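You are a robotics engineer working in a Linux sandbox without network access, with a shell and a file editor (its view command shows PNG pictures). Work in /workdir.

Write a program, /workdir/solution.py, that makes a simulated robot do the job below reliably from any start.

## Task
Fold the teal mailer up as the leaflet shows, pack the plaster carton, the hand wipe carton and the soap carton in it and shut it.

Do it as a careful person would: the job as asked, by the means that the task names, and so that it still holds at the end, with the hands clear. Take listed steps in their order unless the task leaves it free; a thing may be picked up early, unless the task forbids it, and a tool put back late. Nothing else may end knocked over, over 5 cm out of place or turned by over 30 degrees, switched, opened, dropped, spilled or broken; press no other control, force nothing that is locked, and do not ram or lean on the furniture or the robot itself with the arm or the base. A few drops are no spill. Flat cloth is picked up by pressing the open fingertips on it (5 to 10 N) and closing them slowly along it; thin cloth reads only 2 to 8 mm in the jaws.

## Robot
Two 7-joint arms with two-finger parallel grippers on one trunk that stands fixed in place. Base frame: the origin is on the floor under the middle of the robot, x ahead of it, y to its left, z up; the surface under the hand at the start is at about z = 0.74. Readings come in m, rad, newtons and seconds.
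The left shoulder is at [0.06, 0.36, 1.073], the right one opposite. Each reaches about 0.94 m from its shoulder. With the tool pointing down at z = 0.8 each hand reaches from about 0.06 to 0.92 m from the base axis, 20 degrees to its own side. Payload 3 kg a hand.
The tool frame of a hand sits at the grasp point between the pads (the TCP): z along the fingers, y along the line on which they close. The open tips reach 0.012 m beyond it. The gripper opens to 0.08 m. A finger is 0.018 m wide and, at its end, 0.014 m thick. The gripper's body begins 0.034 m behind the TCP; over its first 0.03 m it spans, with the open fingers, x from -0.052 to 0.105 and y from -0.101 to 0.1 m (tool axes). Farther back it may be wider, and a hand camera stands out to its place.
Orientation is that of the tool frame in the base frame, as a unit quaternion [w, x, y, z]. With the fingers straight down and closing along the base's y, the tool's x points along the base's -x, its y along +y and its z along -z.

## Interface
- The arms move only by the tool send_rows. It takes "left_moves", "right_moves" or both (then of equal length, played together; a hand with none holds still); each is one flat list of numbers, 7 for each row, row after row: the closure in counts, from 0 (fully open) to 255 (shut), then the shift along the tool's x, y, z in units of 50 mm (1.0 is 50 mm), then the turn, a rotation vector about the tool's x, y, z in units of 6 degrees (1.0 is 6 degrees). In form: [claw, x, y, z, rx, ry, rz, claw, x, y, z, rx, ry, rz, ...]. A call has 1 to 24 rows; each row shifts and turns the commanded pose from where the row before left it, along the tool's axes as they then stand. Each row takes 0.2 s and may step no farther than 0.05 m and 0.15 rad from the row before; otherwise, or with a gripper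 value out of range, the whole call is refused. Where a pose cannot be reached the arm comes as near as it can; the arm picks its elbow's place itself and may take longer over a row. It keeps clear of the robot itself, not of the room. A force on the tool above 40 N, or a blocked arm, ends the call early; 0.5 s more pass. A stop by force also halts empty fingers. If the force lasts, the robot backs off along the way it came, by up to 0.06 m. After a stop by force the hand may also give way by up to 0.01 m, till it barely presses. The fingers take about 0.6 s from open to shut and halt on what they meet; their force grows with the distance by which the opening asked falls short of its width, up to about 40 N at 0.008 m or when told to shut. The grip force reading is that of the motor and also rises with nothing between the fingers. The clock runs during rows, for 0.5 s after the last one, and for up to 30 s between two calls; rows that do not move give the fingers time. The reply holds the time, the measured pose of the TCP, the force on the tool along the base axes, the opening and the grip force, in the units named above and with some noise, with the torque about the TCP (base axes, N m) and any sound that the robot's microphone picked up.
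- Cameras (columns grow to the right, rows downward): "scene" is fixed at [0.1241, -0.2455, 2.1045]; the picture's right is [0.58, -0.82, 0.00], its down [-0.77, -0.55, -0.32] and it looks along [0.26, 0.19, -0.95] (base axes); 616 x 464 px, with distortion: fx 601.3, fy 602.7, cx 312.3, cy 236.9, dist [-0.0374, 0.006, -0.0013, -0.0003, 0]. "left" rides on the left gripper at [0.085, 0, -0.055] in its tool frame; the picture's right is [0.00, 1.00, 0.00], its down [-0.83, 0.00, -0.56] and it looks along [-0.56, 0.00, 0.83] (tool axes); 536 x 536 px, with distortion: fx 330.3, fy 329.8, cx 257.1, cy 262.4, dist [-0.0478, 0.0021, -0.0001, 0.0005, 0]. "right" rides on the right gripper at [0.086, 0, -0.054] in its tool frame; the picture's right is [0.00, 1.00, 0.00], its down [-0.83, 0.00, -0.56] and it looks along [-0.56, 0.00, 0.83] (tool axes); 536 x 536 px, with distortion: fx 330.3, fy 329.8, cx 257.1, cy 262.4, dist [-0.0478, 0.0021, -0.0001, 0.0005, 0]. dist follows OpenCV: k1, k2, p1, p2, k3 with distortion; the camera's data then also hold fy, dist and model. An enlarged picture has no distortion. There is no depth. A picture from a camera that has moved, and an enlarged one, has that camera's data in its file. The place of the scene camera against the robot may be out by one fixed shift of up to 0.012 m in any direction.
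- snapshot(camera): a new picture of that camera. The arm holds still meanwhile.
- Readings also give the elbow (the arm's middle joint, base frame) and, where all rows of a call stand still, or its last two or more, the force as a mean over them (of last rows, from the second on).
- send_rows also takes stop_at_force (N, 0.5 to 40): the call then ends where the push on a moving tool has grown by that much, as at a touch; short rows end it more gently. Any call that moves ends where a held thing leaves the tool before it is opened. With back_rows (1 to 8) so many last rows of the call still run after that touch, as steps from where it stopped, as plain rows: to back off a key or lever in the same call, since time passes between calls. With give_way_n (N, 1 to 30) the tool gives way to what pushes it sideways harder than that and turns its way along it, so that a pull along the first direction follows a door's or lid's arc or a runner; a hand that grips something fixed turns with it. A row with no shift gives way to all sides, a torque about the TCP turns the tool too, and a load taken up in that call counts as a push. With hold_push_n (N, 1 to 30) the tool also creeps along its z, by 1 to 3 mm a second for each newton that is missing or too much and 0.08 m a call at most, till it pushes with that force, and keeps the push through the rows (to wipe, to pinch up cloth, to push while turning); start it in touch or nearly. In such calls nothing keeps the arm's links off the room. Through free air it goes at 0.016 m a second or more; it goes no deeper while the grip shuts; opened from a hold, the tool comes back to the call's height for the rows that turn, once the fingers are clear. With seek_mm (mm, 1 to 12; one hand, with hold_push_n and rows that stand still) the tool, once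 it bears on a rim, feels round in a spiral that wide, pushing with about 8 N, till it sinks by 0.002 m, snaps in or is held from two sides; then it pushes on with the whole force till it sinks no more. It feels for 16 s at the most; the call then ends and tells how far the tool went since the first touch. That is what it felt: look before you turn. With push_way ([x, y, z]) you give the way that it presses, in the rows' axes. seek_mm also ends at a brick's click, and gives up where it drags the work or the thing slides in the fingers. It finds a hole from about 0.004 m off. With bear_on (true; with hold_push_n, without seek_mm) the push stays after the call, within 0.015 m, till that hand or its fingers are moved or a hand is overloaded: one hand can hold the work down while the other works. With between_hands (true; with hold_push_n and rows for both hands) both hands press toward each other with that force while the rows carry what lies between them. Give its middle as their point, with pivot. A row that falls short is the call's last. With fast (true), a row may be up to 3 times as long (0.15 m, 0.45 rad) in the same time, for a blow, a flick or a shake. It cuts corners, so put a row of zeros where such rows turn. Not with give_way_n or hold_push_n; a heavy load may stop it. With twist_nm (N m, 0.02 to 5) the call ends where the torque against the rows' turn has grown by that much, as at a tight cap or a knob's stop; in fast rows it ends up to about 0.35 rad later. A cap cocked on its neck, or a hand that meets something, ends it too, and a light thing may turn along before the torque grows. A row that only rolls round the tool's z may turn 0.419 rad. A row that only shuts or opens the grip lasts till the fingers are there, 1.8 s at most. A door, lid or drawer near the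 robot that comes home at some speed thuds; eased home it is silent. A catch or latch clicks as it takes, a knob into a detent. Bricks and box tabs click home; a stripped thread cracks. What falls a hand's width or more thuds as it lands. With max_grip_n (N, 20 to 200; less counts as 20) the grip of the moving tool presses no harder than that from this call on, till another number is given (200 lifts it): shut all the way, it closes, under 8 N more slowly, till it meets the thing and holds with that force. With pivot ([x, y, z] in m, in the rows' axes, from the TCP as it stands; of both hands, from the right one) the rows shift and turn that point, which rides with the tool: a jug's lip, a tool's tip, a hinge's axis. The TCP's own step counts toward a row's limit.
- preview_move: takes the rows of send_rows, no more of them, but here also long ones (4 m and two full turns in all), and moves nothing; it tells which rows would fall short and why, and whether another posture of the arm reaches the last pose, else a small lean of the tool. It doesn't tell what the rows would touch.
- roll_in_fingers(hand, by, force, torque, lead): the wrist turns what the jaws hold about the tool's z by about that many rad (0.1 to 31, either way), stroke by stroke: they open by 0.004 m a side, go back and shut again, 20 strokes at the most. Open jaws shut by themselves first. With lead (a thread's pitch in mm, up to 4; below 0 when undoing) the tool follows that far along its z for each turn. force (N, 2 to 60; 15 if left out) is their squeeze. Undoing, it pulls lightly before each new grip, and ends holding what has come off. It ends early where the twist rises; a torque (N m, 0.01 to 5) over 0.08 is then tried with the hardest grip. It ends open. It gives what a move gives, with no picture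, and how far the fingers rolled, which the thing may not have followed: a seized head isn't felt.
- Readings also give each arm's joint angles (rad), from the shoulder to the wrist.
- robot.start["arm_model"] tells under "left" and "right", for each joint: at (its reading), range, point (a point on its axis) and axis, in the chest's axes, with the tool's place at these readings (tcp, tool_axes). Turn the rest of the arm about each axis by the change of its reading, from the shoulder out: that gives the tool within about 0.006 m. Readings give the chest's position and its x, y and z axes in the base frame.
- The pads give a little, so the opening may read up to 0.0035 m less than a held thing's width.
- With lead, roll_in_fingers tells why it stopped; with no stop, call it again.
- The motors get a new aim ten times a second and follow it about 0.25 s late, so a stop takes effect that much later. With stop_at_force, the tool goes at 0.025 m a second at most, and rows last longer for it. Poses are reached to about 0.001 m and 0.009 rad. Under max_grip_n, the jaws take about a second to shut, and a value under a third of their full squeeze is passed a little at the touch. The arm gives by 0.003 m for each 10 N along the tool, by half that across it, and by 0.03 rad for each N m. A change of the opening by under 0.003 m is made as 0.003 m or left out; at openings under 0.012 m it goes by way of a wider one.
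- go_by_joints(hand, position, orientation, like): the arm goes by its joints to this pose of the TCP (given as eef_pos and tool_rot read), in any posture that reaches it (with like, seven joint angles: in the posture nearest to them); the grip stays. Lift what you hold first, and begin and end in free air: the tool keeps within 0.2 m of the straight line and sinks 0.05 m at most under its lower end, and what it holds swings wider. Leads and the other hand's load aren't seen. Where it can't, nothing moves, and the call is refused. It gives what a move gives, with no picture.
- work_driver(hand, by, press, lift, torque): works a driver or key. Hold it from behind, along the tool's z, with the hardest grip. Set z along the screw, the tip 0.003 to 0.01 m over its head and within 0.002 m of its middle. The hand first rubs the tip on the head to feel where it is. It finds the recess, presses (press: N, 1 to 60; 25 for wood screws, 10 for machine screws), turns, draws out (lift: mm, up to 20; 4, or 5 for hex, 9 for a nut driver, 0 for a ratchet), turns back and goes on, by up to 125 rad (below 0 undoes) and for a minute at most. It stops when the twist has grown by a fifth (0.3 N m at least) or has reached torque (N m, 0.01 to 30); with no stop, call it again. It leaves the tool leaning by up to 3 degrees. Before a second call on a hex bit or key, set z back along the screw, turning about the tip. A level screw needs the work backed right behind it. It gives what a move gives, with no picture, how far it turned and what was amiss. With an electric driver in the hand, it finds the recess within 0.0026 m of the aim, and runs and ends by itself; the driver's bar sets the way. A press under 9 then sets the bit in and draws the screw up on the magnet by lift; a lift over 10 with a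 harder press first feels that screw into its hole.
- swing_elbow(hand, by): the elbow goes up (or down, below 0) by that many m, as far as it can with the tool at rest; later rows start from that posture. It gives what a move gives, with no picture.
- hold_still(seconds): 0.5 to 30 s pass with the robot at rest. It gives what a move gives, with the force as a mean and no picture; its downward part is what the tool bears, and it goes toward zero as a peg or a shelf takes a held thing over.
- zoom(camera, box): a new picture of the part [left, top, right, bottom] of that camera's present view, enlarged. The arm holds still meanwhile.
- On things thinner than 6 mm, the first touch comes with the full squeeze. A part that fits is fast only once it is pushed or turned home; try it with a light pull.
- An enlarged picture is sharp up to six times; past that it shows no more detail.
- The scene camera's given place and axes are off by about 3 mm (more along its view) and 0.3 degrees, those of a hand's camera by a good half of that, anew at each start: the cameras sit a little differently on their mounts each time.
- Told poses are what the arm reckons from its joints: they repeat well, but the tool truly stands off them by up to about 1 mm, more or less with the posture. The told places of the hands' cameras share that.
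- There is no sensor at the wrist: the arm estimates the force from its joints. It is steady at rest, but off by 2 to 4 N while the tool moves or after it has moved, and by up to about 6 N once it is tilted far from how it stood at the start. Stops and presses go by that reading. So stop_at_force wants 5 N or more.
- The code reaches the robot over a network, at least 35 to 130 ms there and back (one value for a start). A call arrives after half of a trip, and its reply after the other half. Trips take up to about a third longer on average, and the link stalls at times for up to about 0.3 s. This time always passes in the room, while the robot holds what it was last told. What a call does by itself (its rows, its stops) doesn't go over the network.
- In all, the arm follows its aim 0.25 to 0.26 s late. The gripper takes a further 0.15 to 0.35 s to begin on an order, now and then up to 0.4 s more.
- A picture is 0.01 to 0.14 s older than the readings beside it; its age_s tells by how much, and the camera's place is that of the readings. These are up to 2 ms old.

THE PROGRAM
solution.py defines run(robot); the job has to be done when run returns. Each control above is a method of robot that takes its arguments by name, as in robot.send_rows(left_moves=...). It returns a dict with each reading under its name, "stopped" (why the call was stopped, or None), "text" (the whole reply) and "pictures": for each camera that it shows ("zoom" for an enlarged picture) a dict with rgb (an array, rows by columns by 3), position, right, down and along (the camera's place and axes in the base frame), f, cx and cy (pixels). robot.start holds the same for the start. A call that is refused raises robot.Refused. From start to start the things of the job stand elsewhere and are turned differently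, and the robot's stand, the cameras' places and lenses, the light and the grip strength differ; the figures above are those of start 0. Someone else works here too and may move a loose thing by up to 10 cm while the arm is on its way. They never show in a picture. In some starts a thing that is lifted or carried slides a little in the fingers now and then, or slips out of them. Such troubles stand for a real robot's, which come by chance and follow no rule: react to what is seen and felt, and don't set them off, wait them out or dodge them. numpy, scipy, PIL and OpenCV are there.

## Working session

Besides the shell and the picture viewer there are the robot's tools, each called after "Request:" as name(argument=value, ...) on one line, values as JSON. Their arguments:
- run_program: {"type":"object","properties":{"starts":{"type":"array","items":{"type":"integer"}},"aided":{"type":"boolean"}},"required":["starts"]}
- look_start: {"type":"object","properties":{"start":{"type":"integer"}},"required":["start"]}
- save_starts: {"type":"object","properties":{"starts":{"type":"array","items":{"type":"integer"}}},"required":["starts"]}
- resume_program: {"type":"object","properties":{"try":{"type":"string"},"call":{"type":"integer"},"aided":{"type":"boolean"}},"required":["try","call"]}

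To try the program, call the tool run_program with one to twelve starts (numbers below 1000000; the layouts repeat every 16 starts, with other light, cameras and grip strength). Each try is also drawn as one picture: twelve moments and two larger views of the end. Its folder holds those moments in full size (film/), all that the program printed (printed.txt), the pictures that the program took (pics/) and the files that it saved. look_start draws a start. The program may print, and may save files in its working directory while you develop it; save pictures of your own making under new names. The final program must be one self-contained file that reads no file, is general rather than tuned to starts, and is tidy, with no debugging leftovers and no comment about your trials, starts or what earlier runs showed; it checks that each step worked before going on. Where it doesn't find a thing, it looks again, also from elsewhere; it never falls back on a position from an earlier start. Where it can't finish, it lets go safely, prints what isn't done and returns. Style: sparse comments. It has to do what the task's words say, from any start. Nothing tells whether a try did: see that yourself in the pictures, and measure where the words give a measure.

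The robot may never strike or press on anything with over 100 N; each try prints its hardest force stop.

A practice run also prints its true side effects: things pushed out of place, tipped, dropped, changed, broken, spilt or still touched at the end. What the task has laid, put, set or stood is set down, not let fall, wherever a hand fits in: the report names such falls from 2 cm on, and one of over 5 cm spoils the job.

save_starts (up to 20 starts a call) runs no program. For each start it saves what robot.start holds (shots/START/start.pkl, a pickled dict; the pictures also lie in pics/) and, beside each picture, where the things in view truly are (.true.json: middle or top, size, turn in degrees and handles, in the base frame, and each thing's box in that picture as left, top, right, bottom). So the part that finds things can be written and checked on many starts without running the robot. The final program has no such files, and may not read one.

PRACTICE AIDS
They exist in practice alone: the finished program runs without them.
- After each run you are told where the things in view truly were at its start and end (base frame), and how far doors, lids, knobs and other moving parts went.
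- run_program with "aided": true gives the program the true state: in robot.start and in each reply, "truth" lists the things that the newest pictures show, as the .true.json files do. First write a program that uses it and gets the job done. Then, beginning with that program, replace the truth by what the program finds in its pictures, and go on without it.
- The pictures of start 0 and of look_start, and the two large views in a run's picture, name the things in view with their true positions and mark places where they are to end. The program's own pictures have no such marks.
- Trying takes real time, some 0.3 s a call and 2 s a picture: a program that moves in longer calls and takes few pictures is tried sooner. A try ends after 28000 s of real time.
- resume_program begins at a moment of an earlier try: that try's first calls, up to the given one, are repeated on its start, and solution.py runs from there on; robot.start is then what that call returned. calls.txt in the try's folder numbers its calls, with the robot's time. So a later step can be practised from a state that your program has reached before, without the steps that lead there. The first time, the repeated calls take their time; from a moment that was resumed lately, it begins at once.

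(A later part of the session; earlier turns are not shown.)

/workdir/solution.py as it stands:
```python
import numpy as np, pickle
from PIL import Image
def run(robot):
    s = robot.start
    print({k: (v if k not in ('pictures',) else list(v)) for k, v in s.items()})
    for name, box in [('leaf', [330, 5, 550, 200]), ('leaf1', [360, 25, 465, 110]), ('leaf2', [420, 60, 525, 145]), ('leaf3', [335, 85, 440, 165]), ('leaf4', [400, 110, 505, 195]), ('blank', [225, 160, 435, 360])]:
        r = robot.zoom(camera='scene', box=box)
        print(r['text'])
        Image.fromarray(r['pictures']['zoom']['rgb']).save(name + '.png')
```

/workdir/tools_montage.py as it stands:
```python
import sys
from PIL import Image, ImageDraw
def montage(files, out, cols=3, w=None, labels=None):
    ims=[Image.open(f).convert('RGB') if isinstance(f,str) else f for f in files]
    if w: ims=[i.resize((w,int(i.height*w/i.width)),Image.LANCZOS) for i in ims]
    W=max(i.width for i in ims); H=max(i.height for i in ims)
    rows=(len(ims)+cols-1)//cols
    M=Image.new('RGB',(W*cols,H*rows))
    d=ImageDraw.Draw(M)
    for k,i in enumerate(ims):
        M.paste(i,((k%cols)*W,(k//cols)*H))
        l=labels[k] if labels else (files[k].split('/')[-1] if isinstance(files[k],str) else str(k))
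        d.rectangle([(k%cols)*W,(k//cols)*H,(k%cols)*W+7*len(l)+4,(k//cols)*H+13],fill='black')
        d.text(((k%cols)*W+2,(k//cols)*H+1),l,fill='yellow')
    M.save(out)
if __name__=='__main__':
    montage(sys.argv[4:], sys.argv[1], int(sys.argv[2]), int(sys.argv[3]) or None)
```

View /workdir/tmp/a.png

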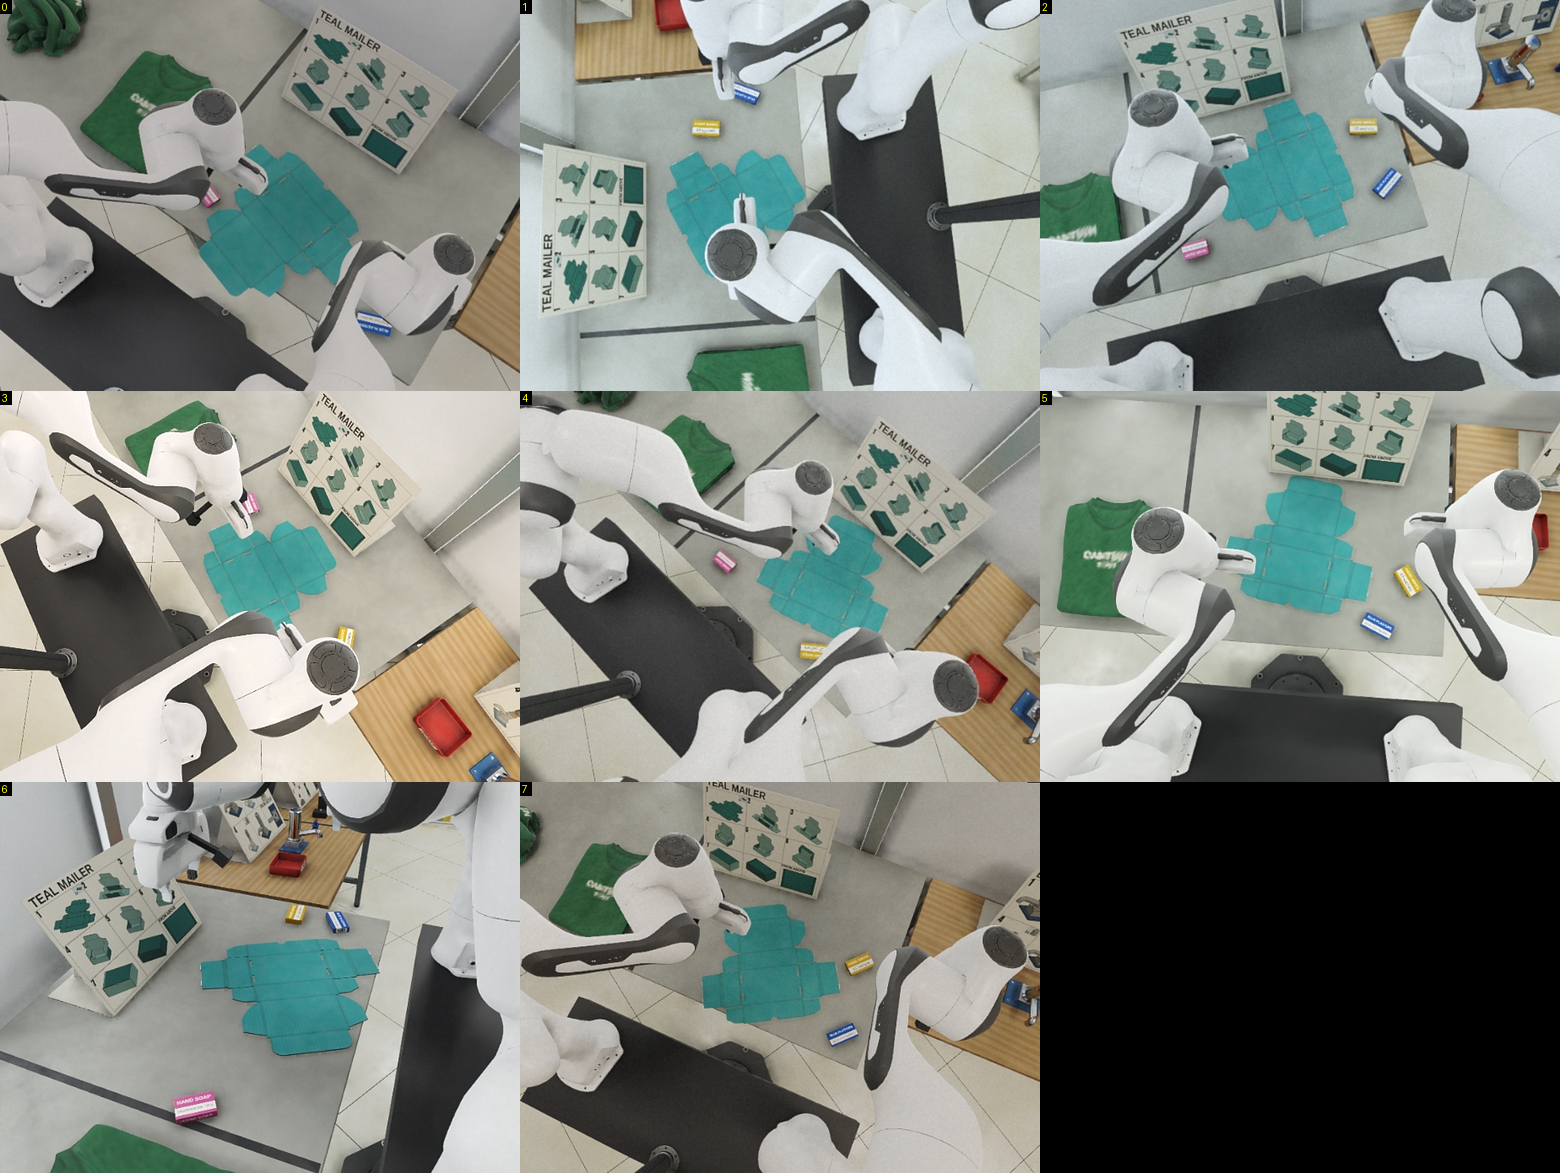

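View /workdir/tmp/b.png

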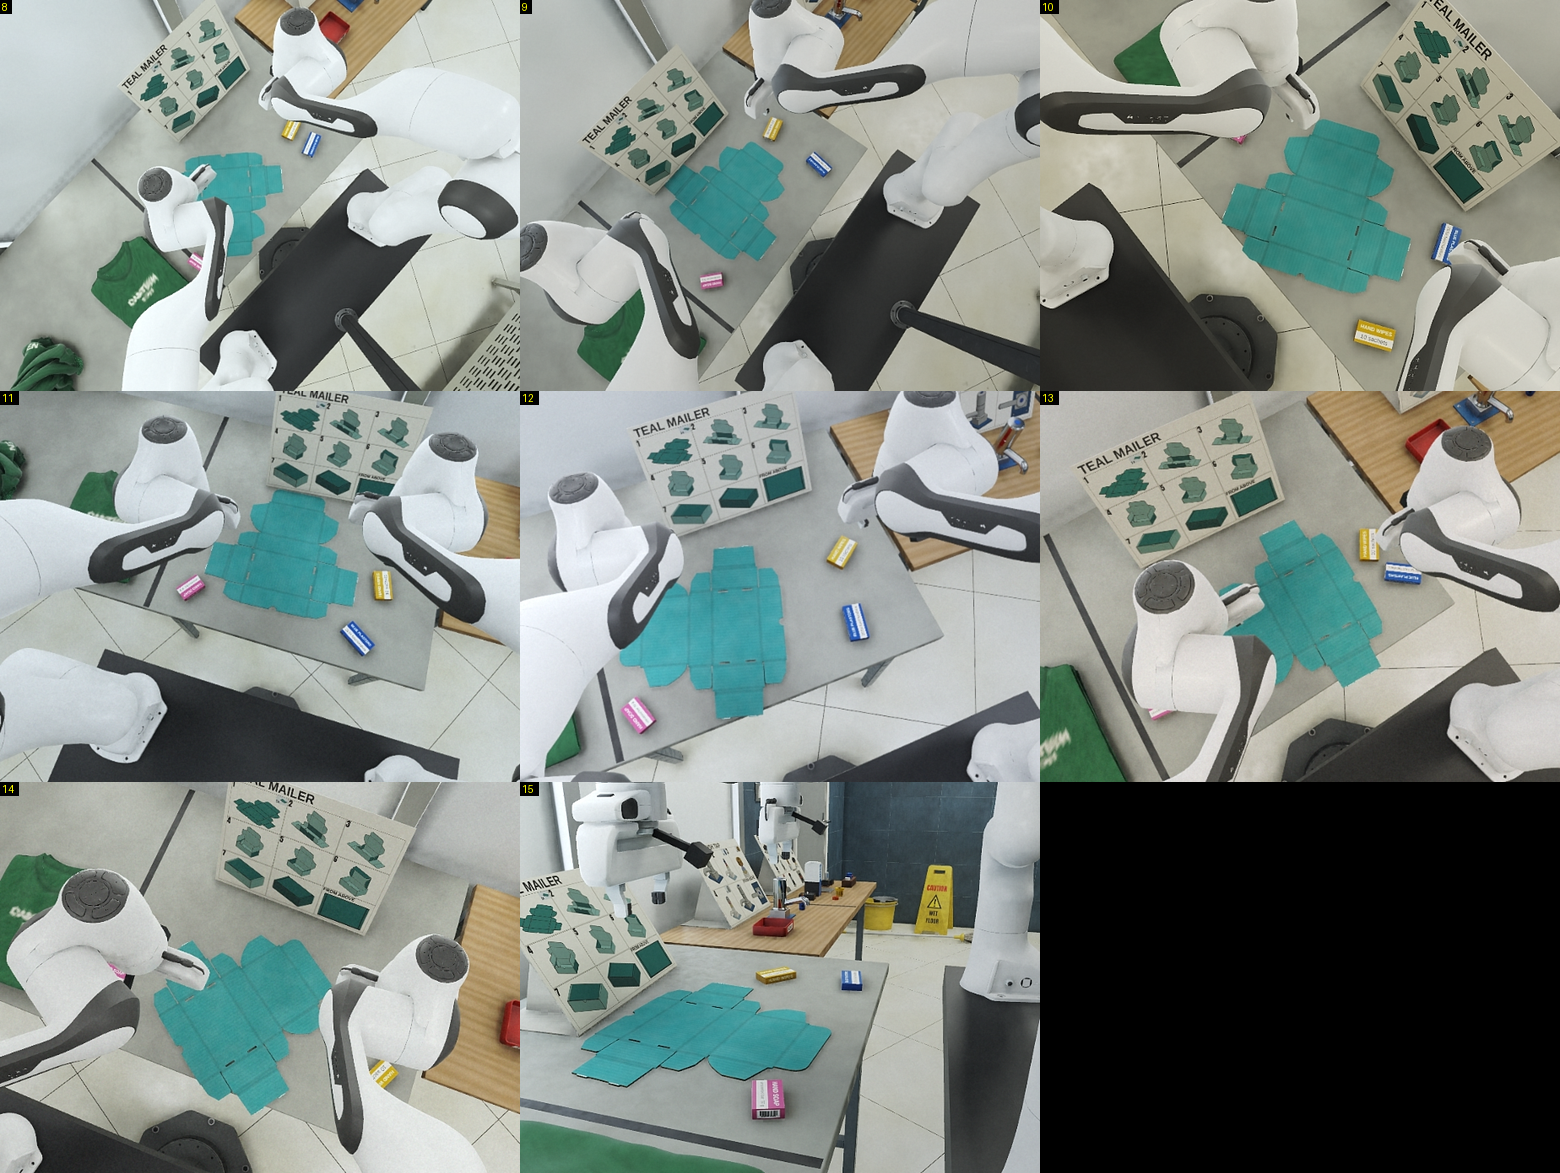

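```bash
cd /workdir && head -c 300 shots/0/pics/000_scene.true.json; echo; python3 -c "
import json,pickle,numpy as np
for s in range(16):
    T={}
    for c in ['scene','left','right']:
        d=json.load(open(f'shots/{s}/pics/000_{c}.true.json'))
        for t in d['things']: T[t['name']]=t
    st=pickle.load(open(f'shots/{s}/start.pkl','rb'))
    m=T['teal mailer']; l=T.get('teal mailer lid',{}).get('centre')
    a=np.degrees(np.arctan2(l[1]-m['centre'][1],l[0]-m['centre'][0])) if l else None
    print(s, 'L',st['left_eef_pos'],'R',st['right_eef_pos'], 'mailer',m['centre'],m['size'],m['yaw'],'lid dir %.0f'%a)
    print('    ',[(n.split()[0],t['centre'],t['size'],t['yaw']) for n,t in T.items() if 'carton' in n])
print(st.keys())
"
```

```text
{"time_s": 0.0, "things": [{"name": "teal mailer", "centre": [0.519, -0.082, 0.741], "size": [0.201, 0.118, 0.003], "yaw": 75.0, "tilt": 0, "foot_top_z": [0.74, 0.743], "box": [304, 204, 397, 299]}, {"name": "plaster carton", "centre": [0.383, -0.421, 0.748], "size": [0.09, 0.046, 0.017], "yaw": 111
0 L [0.408, 0.0491, 1.0808] R [0.4412, -0.3984, 1.0269] mailer [0.519, -0.082, 0.741] [0.201, 0.118, 0.003] 75.0 lid dir 164
     [('plaster', [0.383, -0.421, 0.748], [0.09, 0.046, 0.017], 111.0), ('hand', [0.496, -0.496, 0.748], [0.085, 0.048, 0.017], 161.0), ('soap', [0.415, 0.149, 0.748], [0.072, 0.044, 0.017], 72.0)]
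1 L [0.409, 0.0375, 1.0745] R [0.4412, -0.3975, 1.026] mailer [0.543, -0.048, 0.741] [0.201, 0.118, 0.003] 116.0 lid dir -154
     [('plaster', [0.426, -0.449, 0.748], [0.09, 0.046, 0.017], -25.0), ('hand', [0.558, -0.341, 0.748], [0.085, 0.048, 0.017], 172.0), ('soap', [0.393, 0.213, 0.748], [0.072, 0.044, 0.017], -142.0)]
2 L [0.4802, 0.0699, 1.0271] R [0.5341, -0.4074, 1.0328] mailer [0.531, -0.167, 0.741] [0.201, 0.118, 0.003] 8.0 lid dir 98
     [('plaster', [0.41, -0.396, 0.748], [0.09, 0.046, 0.017], -55.0), ('hand', [0.604, -0.377, 0.748], [0.085, 0.048, 0.017], -104.0), ('soap', [0.355, 0.201, 0.748], [0.072, 0.044, 0.017], 92.0)]
3 L [0.4837, 0.0382, 0.9804] R [0.4192, -0.405, 1.0524] mailer [0.466, -0.084, 0.741] [0.201, 0.118, 0.003] -95.0 lid dir -5
     [('plaster', [0.374, -0.377, 0.748], [0.09, 0.046, 0.017], -62.0), ('hand', [0.607, -0.408, 0.748], [0.085, 0.048, 0.017], 44.0), ('soap', [0.61, 0.153, 0.748], [0.072, 0.044, 0.017], -102.0)]
4 L [0.539, -0.1006, 0.9783] R [0.4048, -0.4776, 1.0807] mailer [0.492, -0.251, 0.741] [0.201, 0.118, 0.003] -71.0 lid dir 19
     [('plaster', [0.437, -0.51, 0.748], [0.09, 0.046, 0.017], -141.0), ('hand', [0.335, -0.358, 0.748], [0.085, 0.048, 0.017], 128.0), ('soap', [0.343, 0.065, 0.748], [0.072, 0.044, 0.017], 94.0)]Traceback (most recent call last):
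  File "<string>", line 11, in <module>
    print(s, 'L',st['left_eef_pos'],'R',st['right_eef_pos'], 'mailer',m['centre'],m['size'],m['yaw'],'lid dir %.0f'%a)
                                                                                                     ~~~~~~~~~~~~~~^~
TypeError: must be real number, not NoneType
```

```bash
cd /workdir && python3 -c "
import json,pickle,numpy as np
for s in range(16):
    T={}
    for c in ['scene','left','right']:
        d=json.load(open(f'shots/{s}/pics/000_{c}.true.json'))
        for t in d['things']: T[t['name']]=t
    st=pickle.load(open(f'shots/{s}/start.pkl','rb'))
    m=T['teal mailer']
    print(s, 'mailer',m['centre'],m['size'],m['yaw'],'lid dir %.0f'%((m['yaw']+90+180)%360-180), 'scene', np.round(st['pictures']['scene']['position'],2), len(T))
    print('    ',[(n.split()[0],t['centre'][:2],t['size'],t['yaw']) for n,t in T.items() if 'carton' in n])
print(st.keys())
print(st['text'])
print({k:v for k,v in st['pictures']['left'].items() if k!='rgb'})
"
python3 -c "
import json,pickle,numpy as np
# all parts in the mailer frame
A={}
for s in range(16):
    T={}
    for c in ['scene','left','right']:
        d=json.load(open(f'/workdir/shots/{s}/pics/000_{c}.true.json'))
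        for t in d['things']: T[t['name']]=t
    m=T['teal mailer']; a=np.radians(m['yaw']); R=np.array([[np.cos(a),-np.sin(a),0],[np.sin(a),np.cos(a),0],[0,0,1]]); c=np.array(m['centre'])
    for n,t in T.items():
        if 'pivot' in t:
            A.setdefault(n,[]).append(np.r_[(np.array(t['centre'])-c)@R,(np.array(t['pivot'])-c)@R,np.array(t['axis'])@R*1e-3,(np.array(t.get('handles',[[np.nan]*3])[0])-c)@R])
        if 'top' in t: A.setdefault(n,[]).append(np.r_[(np.array(t['top'])-c)@R])
np.set_printoptions(precision=1,suppress=True,linewidth=200)
for n in sorted(A): print('%-32s'%n,len(A[n]),np.mean(A[n],0)*1000)
"
```

```text
0 mailer [0.519, -0.082, 0.741] [0.201, 0.118, 0.003] 75.0 lid dir 165 scene [ 0.12 -0.25  2.1 ] 16
     [('plaster', [0.383, -0.421], [0.09, 0.046, 0.017], 111.0), ('hand', [0.496, -0.496], [0.085, 0.048, 0.017], 161.0), ('soap', [0.415, 0.149], [0.072, 0.044, 0.017], 72.0)]
1 mailer [0.543, -0.048, 0.741] [0.201, 0.118, 0.003] 116.0 lid dir -154 scene [0.34 0.01 1.81] 16
     [('plaster', [0.426, -0.449], [0.09, 0.046, 0.017], -25.0), ('hand', [0.558, -0.341], [0.085, 0.048, 0.017], 172.0), ('soap', [0.393, 0.213], [0.072, 0.044, 0.017], -142.0)]
2 mailer [0.531, -0.167, 0.741] [0.201, 0.118, 0.003] 8.0 lid dir 98 scene [ 0.18 -0.08  1.77] 16
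     [('plaster', [0.41, -0.396], [0.09, 0.046, 0.017], -55.0), ('hand', [0.604, -0.377], [0.085, 0.048, 0.017], -104.0), ('soap', [0.355, 0.201], [0.072, 0.044, 0.017], 92.0)]
3 mailer [0.466, -0.084, 0.741] [0.201, 0.118, 0.003] -95.0 lid dir -5 scene [ 0.33 -0.37  1.76] 16
     [('plaster', [0.374, -0.377], [0.09, 0.046, 0.017], -62.0), ('hand', [0.607, -0.408], [0.085, 0.048, 0.017], 44.0), ('soap', [0.61, 0.153], [0.072, 0.044, 0.017], -102.0)]
4 mailer [0.492, -0.251, 0.741] [0.201, 0.118, 0.003] -71.0 lid dir 19 scene [ 0.28 -0.28  1.8 ] 16
     [('plaster', [0.437, -0.51], [0.09, 0.046, 0.017], -141.0), ('hand', [0.335, -0.358], [0.085, 0.048, 0.017], 128.0), ('soap', [0.343, 0.065], [0.072, 0.044, 0.017], 94.0)]
5 mailer [0.537, 0.024, 0.741] [0.201, 0.118, 0.003] -98.0 lid dir -8 scene [ 0.36 -0.01  1.81] 16
     [('plaster', [0.382, -0.226], [0.09, 0.046, 0.017], -114.0), ('hand', [0.523, -0.311], [0.085, 0.048, 0.017], -146.0), ('soap', [0.386, 0.25], [0.072, 0.044, 0.017], -46.0)]
6 mailer [0.467, -0.154, 0.741] [0.201, 0.118, 0.003] 28.0 lid dir 118 scene [0.23 0.67 1.41] 16
     [('plaster', [0.4, -0.401], [0.09, 0.046, 0.017], 119.0), ('hand', [0.525, -0.401], [0.085, 0.048, 0.017], -84.0), ('soap', [0.497, 0.302], [0.072, 0.044, 0.017], -145.0)]
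7 mailer [0.449, -0.073, 0.741] [0.201, 0.118, 0.003] -60.0 lid dir 30 scene [ 0.24 -0.2   1.79] 16
     [('plaster', [0.388, -0.347], [0.09, 0.046, 0.017], -44.0), ('hand', [0.627, -0.317], [0.085, 0.048, 0.017], -43.0), ('soap', [0.631, 0.228], [0.072, 0.044, 0.017], 107.0)]
8 mailer [0.533, -0.064, 0.741] [0.201, 0.118, 0.003] 48.0 lid dir 138 scene [ 0.32 -0.06  1.81] 16
     [('plaster', [0.389, -0.408], [0.09, 0.046, 0.017], 109.0), ('hand', [0.491, -0.402], [0.085, 0.048, 0.017], -72.0), ('soap', [0.397, 0.225], [0.072, 0.044, 0.017], 8.0)]
9 mailer [0.554, 0.095, 0.741] [0.201, 0.118, 0.003] 179.0 lid dir -91 scene [0.25 0.12 1.76] 16
     [('plaster', [0.367, -0.261], [0.09, 0.046, 0.017], -8.0), ('hand', [0.59, -0.272], [0.085, 0.048, 0.017], 105.0), ('soap', [0.418, 0.295], [0.072, 0.044, 0.017], 47.0)]
10 mailer [0.51, 0.03, 0.741] [0.201, 0.118, 0.003] -59.0 lid dir 31 scene [ 0.37 -0.09  1.75] 16
     [('plaster', [0.722, -0.198], [0.09, 0.046, 0.017], -153.0), ('hand', [0.451, -0.237], [0.085, 0.048, 0.017], -57.0), ('soap', [0.539, 0.354], [0.072, 0.044, 0.017], -158.0)]
11 mailer [0.522, 0.083, 0.741] [0.201, 0.118, 0.003] -87.0 lid dir 3 scene [0.14 0.01 1.72] 16
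     [('plaster', [0.392, -0.173], [0.09, 0.046, 0.017], -124.0), ('hand', [0.565, -0.211], [0.085, 0.048, 0.017], 16.0), ('soap', [0.399, 0.323], [0.072, 0.044, 0.017], 144.0)]
12 mailer [0.569, 0.09, 0.741] [0.201, 0.118, 0.003] -17.0 lid dir 73 scene [0.18 0.12 1.75] 16
     [('plaster', [0.465, -0.186], [0.09, 0.046, 0.017], -11.0), ('hand', [0.658, -0.238], [0.085, 0.048, 0.017], -52.0), ('soap', [0.441, 0.366], [0.072, 0.044, 0.017], 22.0)]
13 mailer [0.502, -0.188, 0.741] [0.201, 0.118, 0.003] -4.0 lid dir 86 scene [ 0.27 -0.    1.78] 16
     [('plaster', [0.44, -0.409], [0.09, 0.046, 0.017], 51.0), ('hand', [0.551, -0.38], [0.085, 0.048, 0.017], -34.0), ('soap', [0.475, 0.255], [0.072, 0.044, 0.017], -96.0)]
14 mailer [0.499, 0.003, 0.741] [0.201, 0.118, 0.003] -126.0 lid dir -36 scene [ 0.37 -0.16  1.79] 16
     [('plaster', [0.698, -0.302], [0.09, 0.046, 0.017], -149.0), ('hand', [0.509, -0.393], [0.085, 0.048, 0.017], 152.0), ('soap', [0.516, 0.302], [0.072, 0.044, 0.017], -92.0)]
15 mailer [0.655, 0.027, 0.741] [0.201, 0.118, 0.003] 85.0 lid dir 175 scene [0.22 0.79 1.14] 16
     [('plaster', [0.376, -0.29], [0.09, 0.046, 0.017], -79.0), ('hand', [0.555, -0.274], [0.085, 0.048, 0.017], -132.0), ('soap', [0.409, 0.231], [0.072, 0.044, 0.017], 110.0)]
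dict_keys(['stopped', 'text', 'clock', 'left_eef_pos', 'left_tool_rot', 'left_contact_force', 'left_wrist_torque', 'left_opening', 'left_grasp_force', 'left_joint angles', 'left_elbow', 'right_eef_pos', 'right_tool_rot', 'right_contact_force', 'right_wrist_torque', 'right_opening', 'right_grasp_force', 'right_joint angles', 'right_elbow', 'chest position', 'chest axes', 'pictures', 'arm_model'])
clock: 0.0
left_eef_pos: [0.6077, 0.1851, 1.0082]
left_tool_rot: [0.001, 0.0, 1.0, 0.0]
left_contact_force: [0.0, 0.0, 0.0]
left_wrist_torque: [0.0, 0.0, 0.0]
left_opening: 0.0801
left_grasp_force: 0.1
left_joint angles: [0.202, 0.147, 0.11, 2.051, -0.021, 0.942, 0.323]
left_elbow: [0.1831, 0.325, 1.3739]
right_eef_pos: [0.5611, -0.3307, 1.022]
right_tool_rot: [0.0, -0.001, 1.0, 0.0]
right_contact_force: [0.0, 0.0, 0.0]
right_wrist_torque: [0.0, 0.0, 0.0]
right_opening: 0.0801
right_grasp_force: 0.1
right_joint angles: [0.019, -0.079, 0.038, 2.295, 0.003, 0.925, 0.054]
right_elbow: [0.1179, -0.356, 1.3943]
chest position: [-0.0001, 0.0, 1.073]
chest axes: [[1.0, 0.0004, 0.0], [-0.0004, 1.0, 0.0], [0.0, 0.0, 1.0]]
{'position': array([0.5238, 0.185 , 1.0619]), 'right': array([ 1.3e-03,  1.0e+00, -2.0e-04]), 'down': array([ 0.8266, -0.0009,  0.5628]), 'along': array([ 0.5628, -0.0009, -0.8266]), 'f': 330.3, 'cx': 257.1, 'cy': 262.4, 'fy': 329.8, 'dist': array([-0.0478,  0.0021, -0.0001,  0.0005,  0.    ]), 'model': 'radial', 'age_s': 0.05}
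teal mailer back wall            13 [ 0.4 88.1  0.   0.2 58.9  0.   1.  -0.   0.   nan  nan  nan]
teal mailer front wall           11 [  0.1 -87.9   0.   -0.1 -59.1   0.   -1.    0.    0.    nan   nan   nan]
teal mailer inside               16 [-0.  4.  2.]
teal mailer left back ear        13 [-123.5   86.7    0.   -97.3   89.     0.     0.     1.     0.  -144.2   83.1    0. ]
teal mailer left front ear       11 [-123.5  -86.7    0.   -97.3  -88.6    0.     0.     1.     0.  -144.5  -82.7    0. ]
teal mailer left inner wall      10 [-194.2    0.4    0.  -165.5    0.2    0.     0.     1.     0.  -214.8    0.5    0. ]
teal mailer left lid wing        9 [-110.4  175.8    0.   -89.1  173.     0.     0.     1.     0.  -130.2  188.5    0. ]
teal mailer left outer wall      13 [-129.9   -0.     0.  -100.7    0.     0.     0.     1.     0.     nan    nan    nan]
teal mailer left wall top        11 [-162.2   -0.     0.  -158.7   -0.     0.     0.     1.     0.     nan    nan    nan]
teal mailer lid                  13 [  0.4 174.4   0.    0.2 117.    0.    1.   -0.    0.    nan   nan   nan]
teal mailer right back ear       11 [123.7  86.4   0.   97.6  88.6   0.   -0.   -1.    0.  144.6  82.2   0. ]
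teal mailer right front ear      9 [123.3 -86.9   0.   97.3 -88.8   0.   -0.   -1.    0.  144.3 -83.    0. ]
teal mailer right inner wall     10 [194.1  -0.2   0.  165.7  -0.3   0.   -0.   -1.    0.  214.9  -0.3   0. ]
teal mailer right lid wing       12 [111.1 175.4   0.   89.7 172.4   0.   -0.   -1.    0.  130.8 187.8   0. ]
teal mailer right outer wall     10 [129.9  -0.3   0.  100.8  -0.3   0.   -0.   -1.    0.    nan   nan   nan]
teal mailer right wall top       8 [162.3  -0.1   0.  158.8  -0.1   0.    0.   -1.    0.    nan   nan   nan]
teal mailer tuck flap            10 [  0.6 257.1   0.    0.4 231.6   0.    1.   -0.    0.    0.5 274.8   0. ]
```

```bash
cd /workdir && pip list 2>/dev/null | head -40; cat runs/002_start0/calls.txt; mkdir -p dev
cat > dev/lib.py <<'EOF'
import numpy as np
from scipy.spatial.transform import Rotation as Rot
from PIL import Image
np.set_printoptions(precision=4, suppress=True, linewidth=200)
DOWN = np.diag([-1.0, 1.0, -1.0])
def rz(a): return Rot.from_euler('z', a, degrees=True).as_matrix()
def rx(a): return Rot.from_euler('x', a, degrees=True).as_matrix()
def ry(a): return Rot.from_euler('y', a, degrees=True).as_matrix()
def quat(q): return Rot.from_quat([q[1], q[2], q[3], q[0]]).as_matrix()
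def toq(R):
    q = Rot.from_matrix(R).as_quat(); return [float(q[3]), float(q[0]), float(q[1]), float(q[2])]
class Bot:
    def __init__(s, robot):
        s.r = robot; s.last = robot.start; s.cmd = {}; s.claw = {}
        for h in ('left', 'right'):
            s.cmd[h] = s.pose(h); s.claw[h] = float(np.clip(255 * (1 - s.last[h + '_opening'] / 0.08), 0, 255))
            if s.claw[h] > 248: s.claw[h] = 255
            if s.claw[h] < 3: s.claw[h] = 0
    def pose(s, h): return np.array(s.last[h + '_eef_pos']), quat(s.last[h + '_tool_rot'])
    def force(s, h): return np.array(s.last[h + '_contact_force'])
    def steps(s, h, way, step, turn):
        p, R = s.cmd[h]; out = []
        for q, Q in way:
            n = max(1, int(np.ceil(max(np.linalg.norm(q - p) / step, Rot.from_matrix(R.T @ Q).magnitude() / turn) - 1e-6)))
            w = Rot.from_matrix(R.T @ Q).as_rotvec()
            out += [(p + (q - p) * k / n, R @ Rot.from_rotvec(w * k / n).as_matrix()) for k in range(1, n + 1)]
            p, R = q, Q
        return out
    def go(s, left=None, right=None, step=0.045, turn=0.14, wait=0, claw=None, **kw):
        ways = {h: w for h, w in (('left', left), ('right', right)) if w is not None}
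        ways = {h: s.steps(h, [w] if isinstance(w, tuple) else w, step, turn) for h, w in ways.items()}
        n = max(map(len, ways.values())) + wait
        for h in ways:
            ways[h] += [ways[h][-1]] * (n - len(ways[h]))
            if claw is not None: s.claw[h] = claw
        for i in range(0, n, 24):
            args = {}
            for h, w in ways.items():
                p, R = s.cmd[h]; rows = []
                for q, Q in w[i:i + 24]:
                    rows += [s.claw[h], *(R.T @ (q - p) / 0.05), *(Rot.from_matrix(R.T @ Q).as_rotvec() / np.radians(6))]
                    p, R = q, Q
                s.cmd[h] = (p, R); args[h + '_moves'] = [float(v) for v in rows]
            s.last = s.r.send_rows(**args, **kw)
            if s.last['stopped'] or 'hold_push_n' in kw:
                for h in ways: s.cmd[h] = s.pose(h)
            if s.last['stopped']:
                print('STOPPED', s.last['stopped']); break
        return s.last
    def rep(s, tag=''):
        o = '%-14s t=%.1f' % (tag, s.last['clock'])
        for h in ('left', 'right'):
            p, R = s.pose(h)
            o += ' | %s p%s e%s r%.1f F%s o%.1f' % (h[0], np.round(p * 1000, 1), np.round((p - s.cmd[h][0]) * 1000, 1), np.degrees(Rot.from_matrix(R.T @ s.cmd[h][1]).magnitude()), np.round(s.force(h), 1), s.last[h + '_opening'] * 1000)
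        print(o)
    def snap(s, cam, name=None, box=None):
        r = s.r.snapshot(camera=cam) if box is None else s.r.zoom(camera=cam, box=box)
        pic = r['pictures']['zoom' if box else cam]
        if name: Image.fromarray(pic['rgb']).save(name + '.png')
        s.shot = r
        return pic
    def truth(s, r=None): return {t['name'].replace('teal mailer ', ''): t for t in (r or s.last).get('truth', [])}
    def angles(s, r=None):
        T = s.truth(r)
        m = T.get('teal mailer')
        print('    ', (m['centre'], m['yaw'], m['tilt']) if m else None, {n: t['now'] for n, t in T.items() if 'now' in t and abs(t['now']) > 0.5}, 'unseen', 17 - len([1 for t in T.values() if 'now' in t]) - 1)
EOF
cat > dev/e1.py <<'EOF'
def run(robot):
    b = Bot(robot)
    r = b.go(left=(np.array([0.40, 0.35, 1.05]), DOWN), right=(np.array([0.5, -0.10, 1.05]), DOWN))
    print(r['text']); print(r.keys(), list(r['pictures'])); b.angles()
    b.rep('a')
    # camera straight down above the blank
    R = DOWN @ ry(34)
    b.go(right=(np.array([0.46, -0.07, 1.12]), R)); b.rep('b')
    p = b.snap('right', 'top'); print(p['along'], p['position']); print(b.shot['text']); b.angles(b.shot)
    b.go(right=(np.array([0.56, -0.07, 0.95]), R)); b.rep('b')
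    p = b.snap('right', 'top2')
    # look at the left hand from the right camera
    b.go(left=(np.array([0.5, 0.12, 0.95]), DOWN), right=(np.array([0.5, -0.25, 0.95]), rz(90) @ DOWN @ ry(-40))); b.rep('c')
    b.snap('right', 'hand1')
    b.go(left=(np.array([0.5, 0.12, 0.95]), rz(-90) @ DOWN)); b.rep('c')
    b.snap('right', 'hand2')
    b.go(left=(np.array([0.5, 0.12, 0.95]), rz(-90) @ DOWN), claw=255, wait=4); b.rep('c')
    b.snap('right', 'hand3')
    b.snap('scene'); b.angles(b.shot)
EOF
cat > dev/mk.sh <<'EOF'
#!/bin/bash
cd /workdir/dev; cat lib.py "$@" > ../solution.py
EOF
chmod +x dev/mk.sh; dev/mk.sh e1.py
```

```text
1 0.1 s zoom
2 0.4 s zoom
3 0.7 s zoom
4 1.0 s zoom
5 1.3 s zoom
6 1.6 s zoom
```

Request:
run_program(starts=[3], aided=true)

```text
start 3: the program ran to its end; ended at 19 s after 12 calls; force stops 0; side effects: none; picture: runs/003_start3/film.png
truly, at the start (base frame, m): teal mailer middle [0.466, -0.084, 0.741], turned -95.0 degrees; plaster carton middle [0.374, -0.377, 0.748], turned -62.0 degrees; teal mailer inside top [0.47, -0.084, 0.743], turned -95.0 degrees; hand wipe carton middle [0.607, -0.408, 0.748], turned 44.0 degrees; soap carton middle [0.61, 0.153, 0.748], turned -102.0 degrees; teal mailer left outer wall middle [0.478, 0.046, 0.741], turned to -0.0 degrees (shut 90.0, open 0.0); teal mailer left wall top middle [0.481, 0.078, 0.741], turned to 0.0 degrees (shut 90.0, open 0.0); teal mailer left inner wall middle [0.484, 0.11, 0.741], turned to 0.0 degrees (shut 90.0, open 0.0); teal mailer left back ear middle [0.564, 0.031, 0.741], turned to 0.0 degrees (shut 90.0, open 0.0); teal mailer left front ear middle [0.391, 0.047, 0.741], turned to -0.0 degrees (shut 90.0, open 0.0); teal mailer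 back wall middle [0.554, -0.092, 0.741], turned to -0.0 degrees (shut 90.0, open 0.0); teal mailer front wall middle [0.379, -0.076, 0.741], turned to 0.0 degrees (shut 90.0, open 0.0); teal mailer left lid wing middle [0.651, 0.01, 0.741], turned to 0.0 degrees (shut 90.0, open 0.0); teal mailer lid middle [0.64, -0.1, 0.741], turned to -0.0 degrees (shut 90.0, open 0.0); teal mailer right inner wall middle [0.448, -0.277, 0.741], turned to 0.0 degrees (shut 90.0, open 0.0); teal mailer right outer wall middle [0.454, -0.213, 0.741], turned to -0.0 degrees (shut 90.0, open 0.0)
truly, at the end (base frame, m): teal mailer middle [0.466, -0.084, 0.741], turned -95.0 degrees; plaster carton middle [0.374, -0.377, 0.748], turned -62.0 degrees; teal mailer inside top [0.47, -0.084, 0.743], turned -95.0 degrees; soap carton middle [0.61, 0.153, 0.748], turned -102.0 degrees; teal mailer left inner wall middle [0.484, 0.11, 0.741], turned to 0.0 degrees (shut 90.0, open 0.0); teal mailer left wall top middle [0.481, 0.078, 0.741], turned to 0.0 degrees (shut 90.0, open 0.0); teal mailer right back ear middle [0.541, -0.215, 0.741], turned to 0.0 degrees (shut 90.0, open 0.0); teal mailer right outer wall middle [0.454, -0.213, 0.741], turned to -0.0 degrees (shut 90.0, open 0.0); teal mailer left outer wall middle [0.478, 0.046, 0.741], turned to -0.0 degrees (shut 90.0, open 0.0); teal mailer left back ear middle [0.564, 0.031, 0.741], turned to 0.0 degrees (shut 90.0, open 0.0); teal mailer left front ear middle [0.391, 0.047, 0.741], turned to -0.0 degrees (shut 90.0, open 0.0); teal mailer right lid wing middle [0.631, -0.21, 0.741], turned to 0.0 degrees (shut 90.0, open 0.0); teal mailer right front ear middle [0.368, -0.199, 0.741], turned to -0.0 degrees (shut 90.0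, open 0.0); teal mailer back wall middle [0.554, -0.092, 0.741], turned to -0.0 degrees (shut 90.0, open 0.0); teal mailer left lid wing middle [0.651, 0.01, 0.741], turned to 0.0 degrees (shut 90.0, open 0.0); teal mailer lid middle [0.64, -0.1, 0.741], turned to -0.0 degrees (shut 90.0, open 0.0)
truly, parts that move: teal mailer left outer wall turns from 90 (shut) to 0 (open) degrees: -0 at the start, -0 to -0 on the way, -0 at the end; teal mailer left wall top turns from 90 (shut) to 0 (open) degrees: 0 at the start, 0 to 0 on the way, 0 at the end; teal mailer left inner wall turns from 90 (shut) to 0 (open) degrees: 0 at the start, 0 to 0 on the way, 0 at the end; teal mailer left back ear turns from 90 (shut) to 0 (open) degrees: 0 at the start, 0 to 0 on the way, 0 at the end; teal mailer left front ear turns from 90 (shut) to 0 (open) degrees: -0 at the start, -0 to -0 on the way, -0 at the end; teal mailer back wall turns from 90 (shut) to 0 (open) degrees: -0 at the start, -0 to -0 on the way, -0 at the end; teal mailer front wall turns from 90 (shut) to 0 (open) degrees: 0 at the start, 0 to 0 on the way, 0 at the end; teal mailer left lid wing turns from 90 (shut) to 0 (open) degrees: 0 at the start, 0 to 0 on the way, 0 at the end
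, 0.0]
left_contact_force: [0.6, -1.0, 0.9]
left_wrist_torque: [0.2, 0.15, 0.13]
left_opening: 0.08
left_grasp_force: 0.0
left_joint angles: [0.353, -0.667, -0.305, 2.723, -0.215, 1.072, 0.215]
left_elbow: [-0.057, 0.4291, 1.37]
right_eef_pos: [0.5005, -0.1012, 1.0502]
right_tool_rot: [0.001, -0.002, 1.0, 0.0]
right_contact_force: [-2.2, -0.7, -0.3]
right_wrist_torque: [0.18, -0.24, 0.05]
right_opening: 0.08
right_grasp_force: 0.1
right_joint angles: [0.106, -0.094, 0.417, 2.229, 0.045, 0.998, 0.494]
right_elbow: [0.1009, -0.322, 1.3951]
left joints allow a turn about the tool's z of: [4.538, -2.967]
right joints allow a turn about the tool's z of: [1.571, -4.014]
chest position: [-0.0001, 0.0, 1.0729]
chest axes: [[1.0, 0.0, 0.0001], [0.0, 1.0, 0.0], [-0.0001, 0.0, 1.0]]
dict_keys(['stopped', 'text', 'clock', 'left_eef_pos', 'left_tool_rot', 'left_contact_force', 'left_wrist_torque', 'left_opening', 'left_grasp_force', 'left_joint angles', 'left_elbow', 'right_eef_pos', 'right_tool_rot', 'right_contact_force', 'right_wrist_torque', 'right_opening', 'right_grasp_force', 'right_joint angles', 'right_elbow', "left joints allow a turn about the tool's z of", "right joints allow a turn about the tool's z of", 'chest position', 'chest axes', 'truth', 'pictures']) []
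     ([0.466, -0.084, 0.741], -95.0, 0) {} unseen 6
a              t=3.0 | l p[ 399.9  348.8 1050.2] e[-0.1 -1.2  0.2] r0.0 F[ 0.6 -1.   0.9] o80.0 | r p[ 500.5 -101.2 1050.2] e[ 0.5 -1.2  0.2] r0.3 F[-2.2 -0.7 -0.3] o80.0
b              t=5.3 | l p[ 400.   348.9 1050.2] e[ 0.  -1.1  0.2] r0.0 F[ 0.7 -1.   0.8] o80.0 | r p[ 460.3  -69.9 1119.6] e[ 0.3  0.1 -0.4] r0.3 F[-0.5 -2.1  0. ] o80.0
[ 0.0028  0.0001 -1.    ] [ 0.4217 -0.0701  1.2127]
taken
     ([0.466, -0.084, 0.741], -95.0, 0) {} unseen 7
b              t=7.9 | l p[ 399.9  349.  1050.2] e[-0.1 -1.   0.2] r0.1 F[ 0.5 -0.5  0.6] o80.0 | r p[559.5 -70.4 950.8] e[-0.5 -0.4  0.8] r0.3 F[-0.3 -1.  -1. ] o80.0
c              t=12.3 | l p[500.1 120.6 949.8] e[ 0.1  0.6 -0.2] r0.0 F[ 0.4  0.1 -0.2] o80.0 | r p[ 499.5 -249.8  949.6] e[-0.5  0.2 -0.4] r0.1 F[-2.2  2.3 -0.1] o80.0
c              t=15.7 | l p[500.  120.2 950. ] e[0.  0.2 0. ] r0.3 F[1.  0.8 0.5] o80.0 | r p[ 499.5 -249.8  949.7] e[-0.5  0.2 -0.3] r0.1 F[-2.3  2.3  0. ] o80.0
c              t=18.4 | l p[500.  120.1 950. ] e[0.  0.1 0. ] r0.3 F[1.  0.7 0.4] o0.0 | r p[ 499.5 -249.8  949.7] e[-0.5  0.2 -0.3] r0.1 F[-2.3  2.3  0. ] o80.0
     ([0.466, -0.084, 0.741], -95.0, 0) {} unseen 4
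```

```bash
cd /workdir/runs/003_start3 && python3 ../../tools_montage.py ../../tmp/a.png 3 0 top.png top2.png hand1.png hand2.png hand3.png
```

```text
(no output)
```

View /workdir/tmp/a.png

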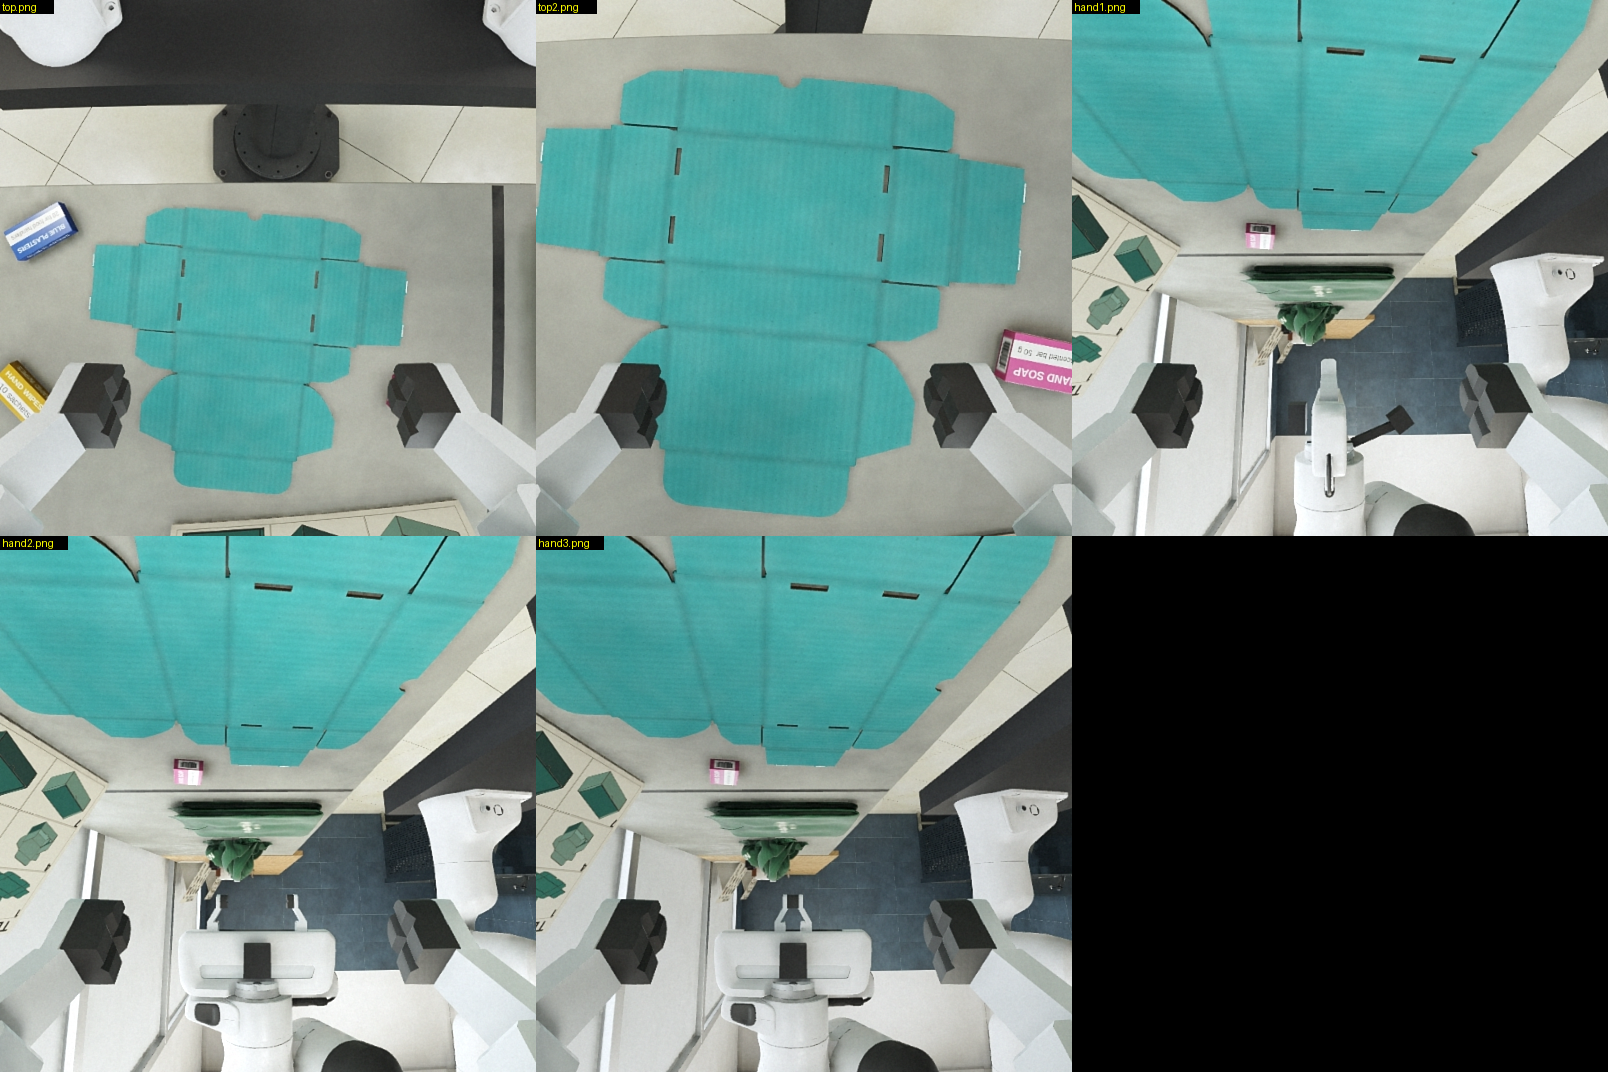

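```bash
cd /workdir && cat >> dev/lib.py <<'EOF'
def tool(zdir, xhint):
    z = np.array(zdir, float); z /= np.linalg.norm(z)
    x = np.array(xhint, float); x -= z * (x @ z); x /= np.linalg.norm(x)
    return np.column_stack([x, np.cross(z, x), z])
CAMP = np.array([0.086, 0, -0.054])
CAMR = np.array([[0, -0.827, -0.562], [1, 0, 0], [0, -0.562, 0.827]])
def campose(pos, along, down):
    a = np.array(along, float); a /= np.linalg.norm(a)
    d = np.array(down, float); d -= a * (d @ a); d /= np.linalg.norm(d)
    R = np.column_stack([np.cross(d, a), d, a]) @ CAMR.T
    R = Rot.from_matrix(R).as_matrix()
    return np.array(pos) - R @ CAMP, R
EOF
cat > dev/e2.py <<'EOF'
def run(robot):
    b = Bot(robot)
    b.go(left=(np.array([0.40, 0.35, 1.05]), DOWN), right=(np.array([0.5, -0.10, 1.05]), DOWN))
    R = DOWN @ ry(34)
    b.go(right=(np.array([0.62, -0.09, 1.05]), R)); b.rep('b')
    for i, bx in enumerate([[40, 20, 300, 280], [240, 20, 500, 280], [120, 140, 400, 420]]): b.snap('right', 'z%d' % i, bx)
    b.go(left=(np.array([0.5, 0.22, 1.0]), DOWN), right=campose([0.5, -0.2, 1.06], [0, 1, -0.15], [0, 0, 1])); b.rep('c')
    b.snap('right', 'hand1', [150, 200, 370, 420]); b.snap('right', 'f1', [210, 240, 300, 330])
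    b.go(left=(np.array([0.5, 0.22, 1.0]), rz(-90) @ DOWN), claw=255, wait=3); b.rep('c')
    b.snap('right', 'hand2', [150, 200, 370, 420]); b.snap('right', 'f2', [210, 240, 300, 330])
EOF
dev/mk.sh e2.py
```

```text
(no output)
```

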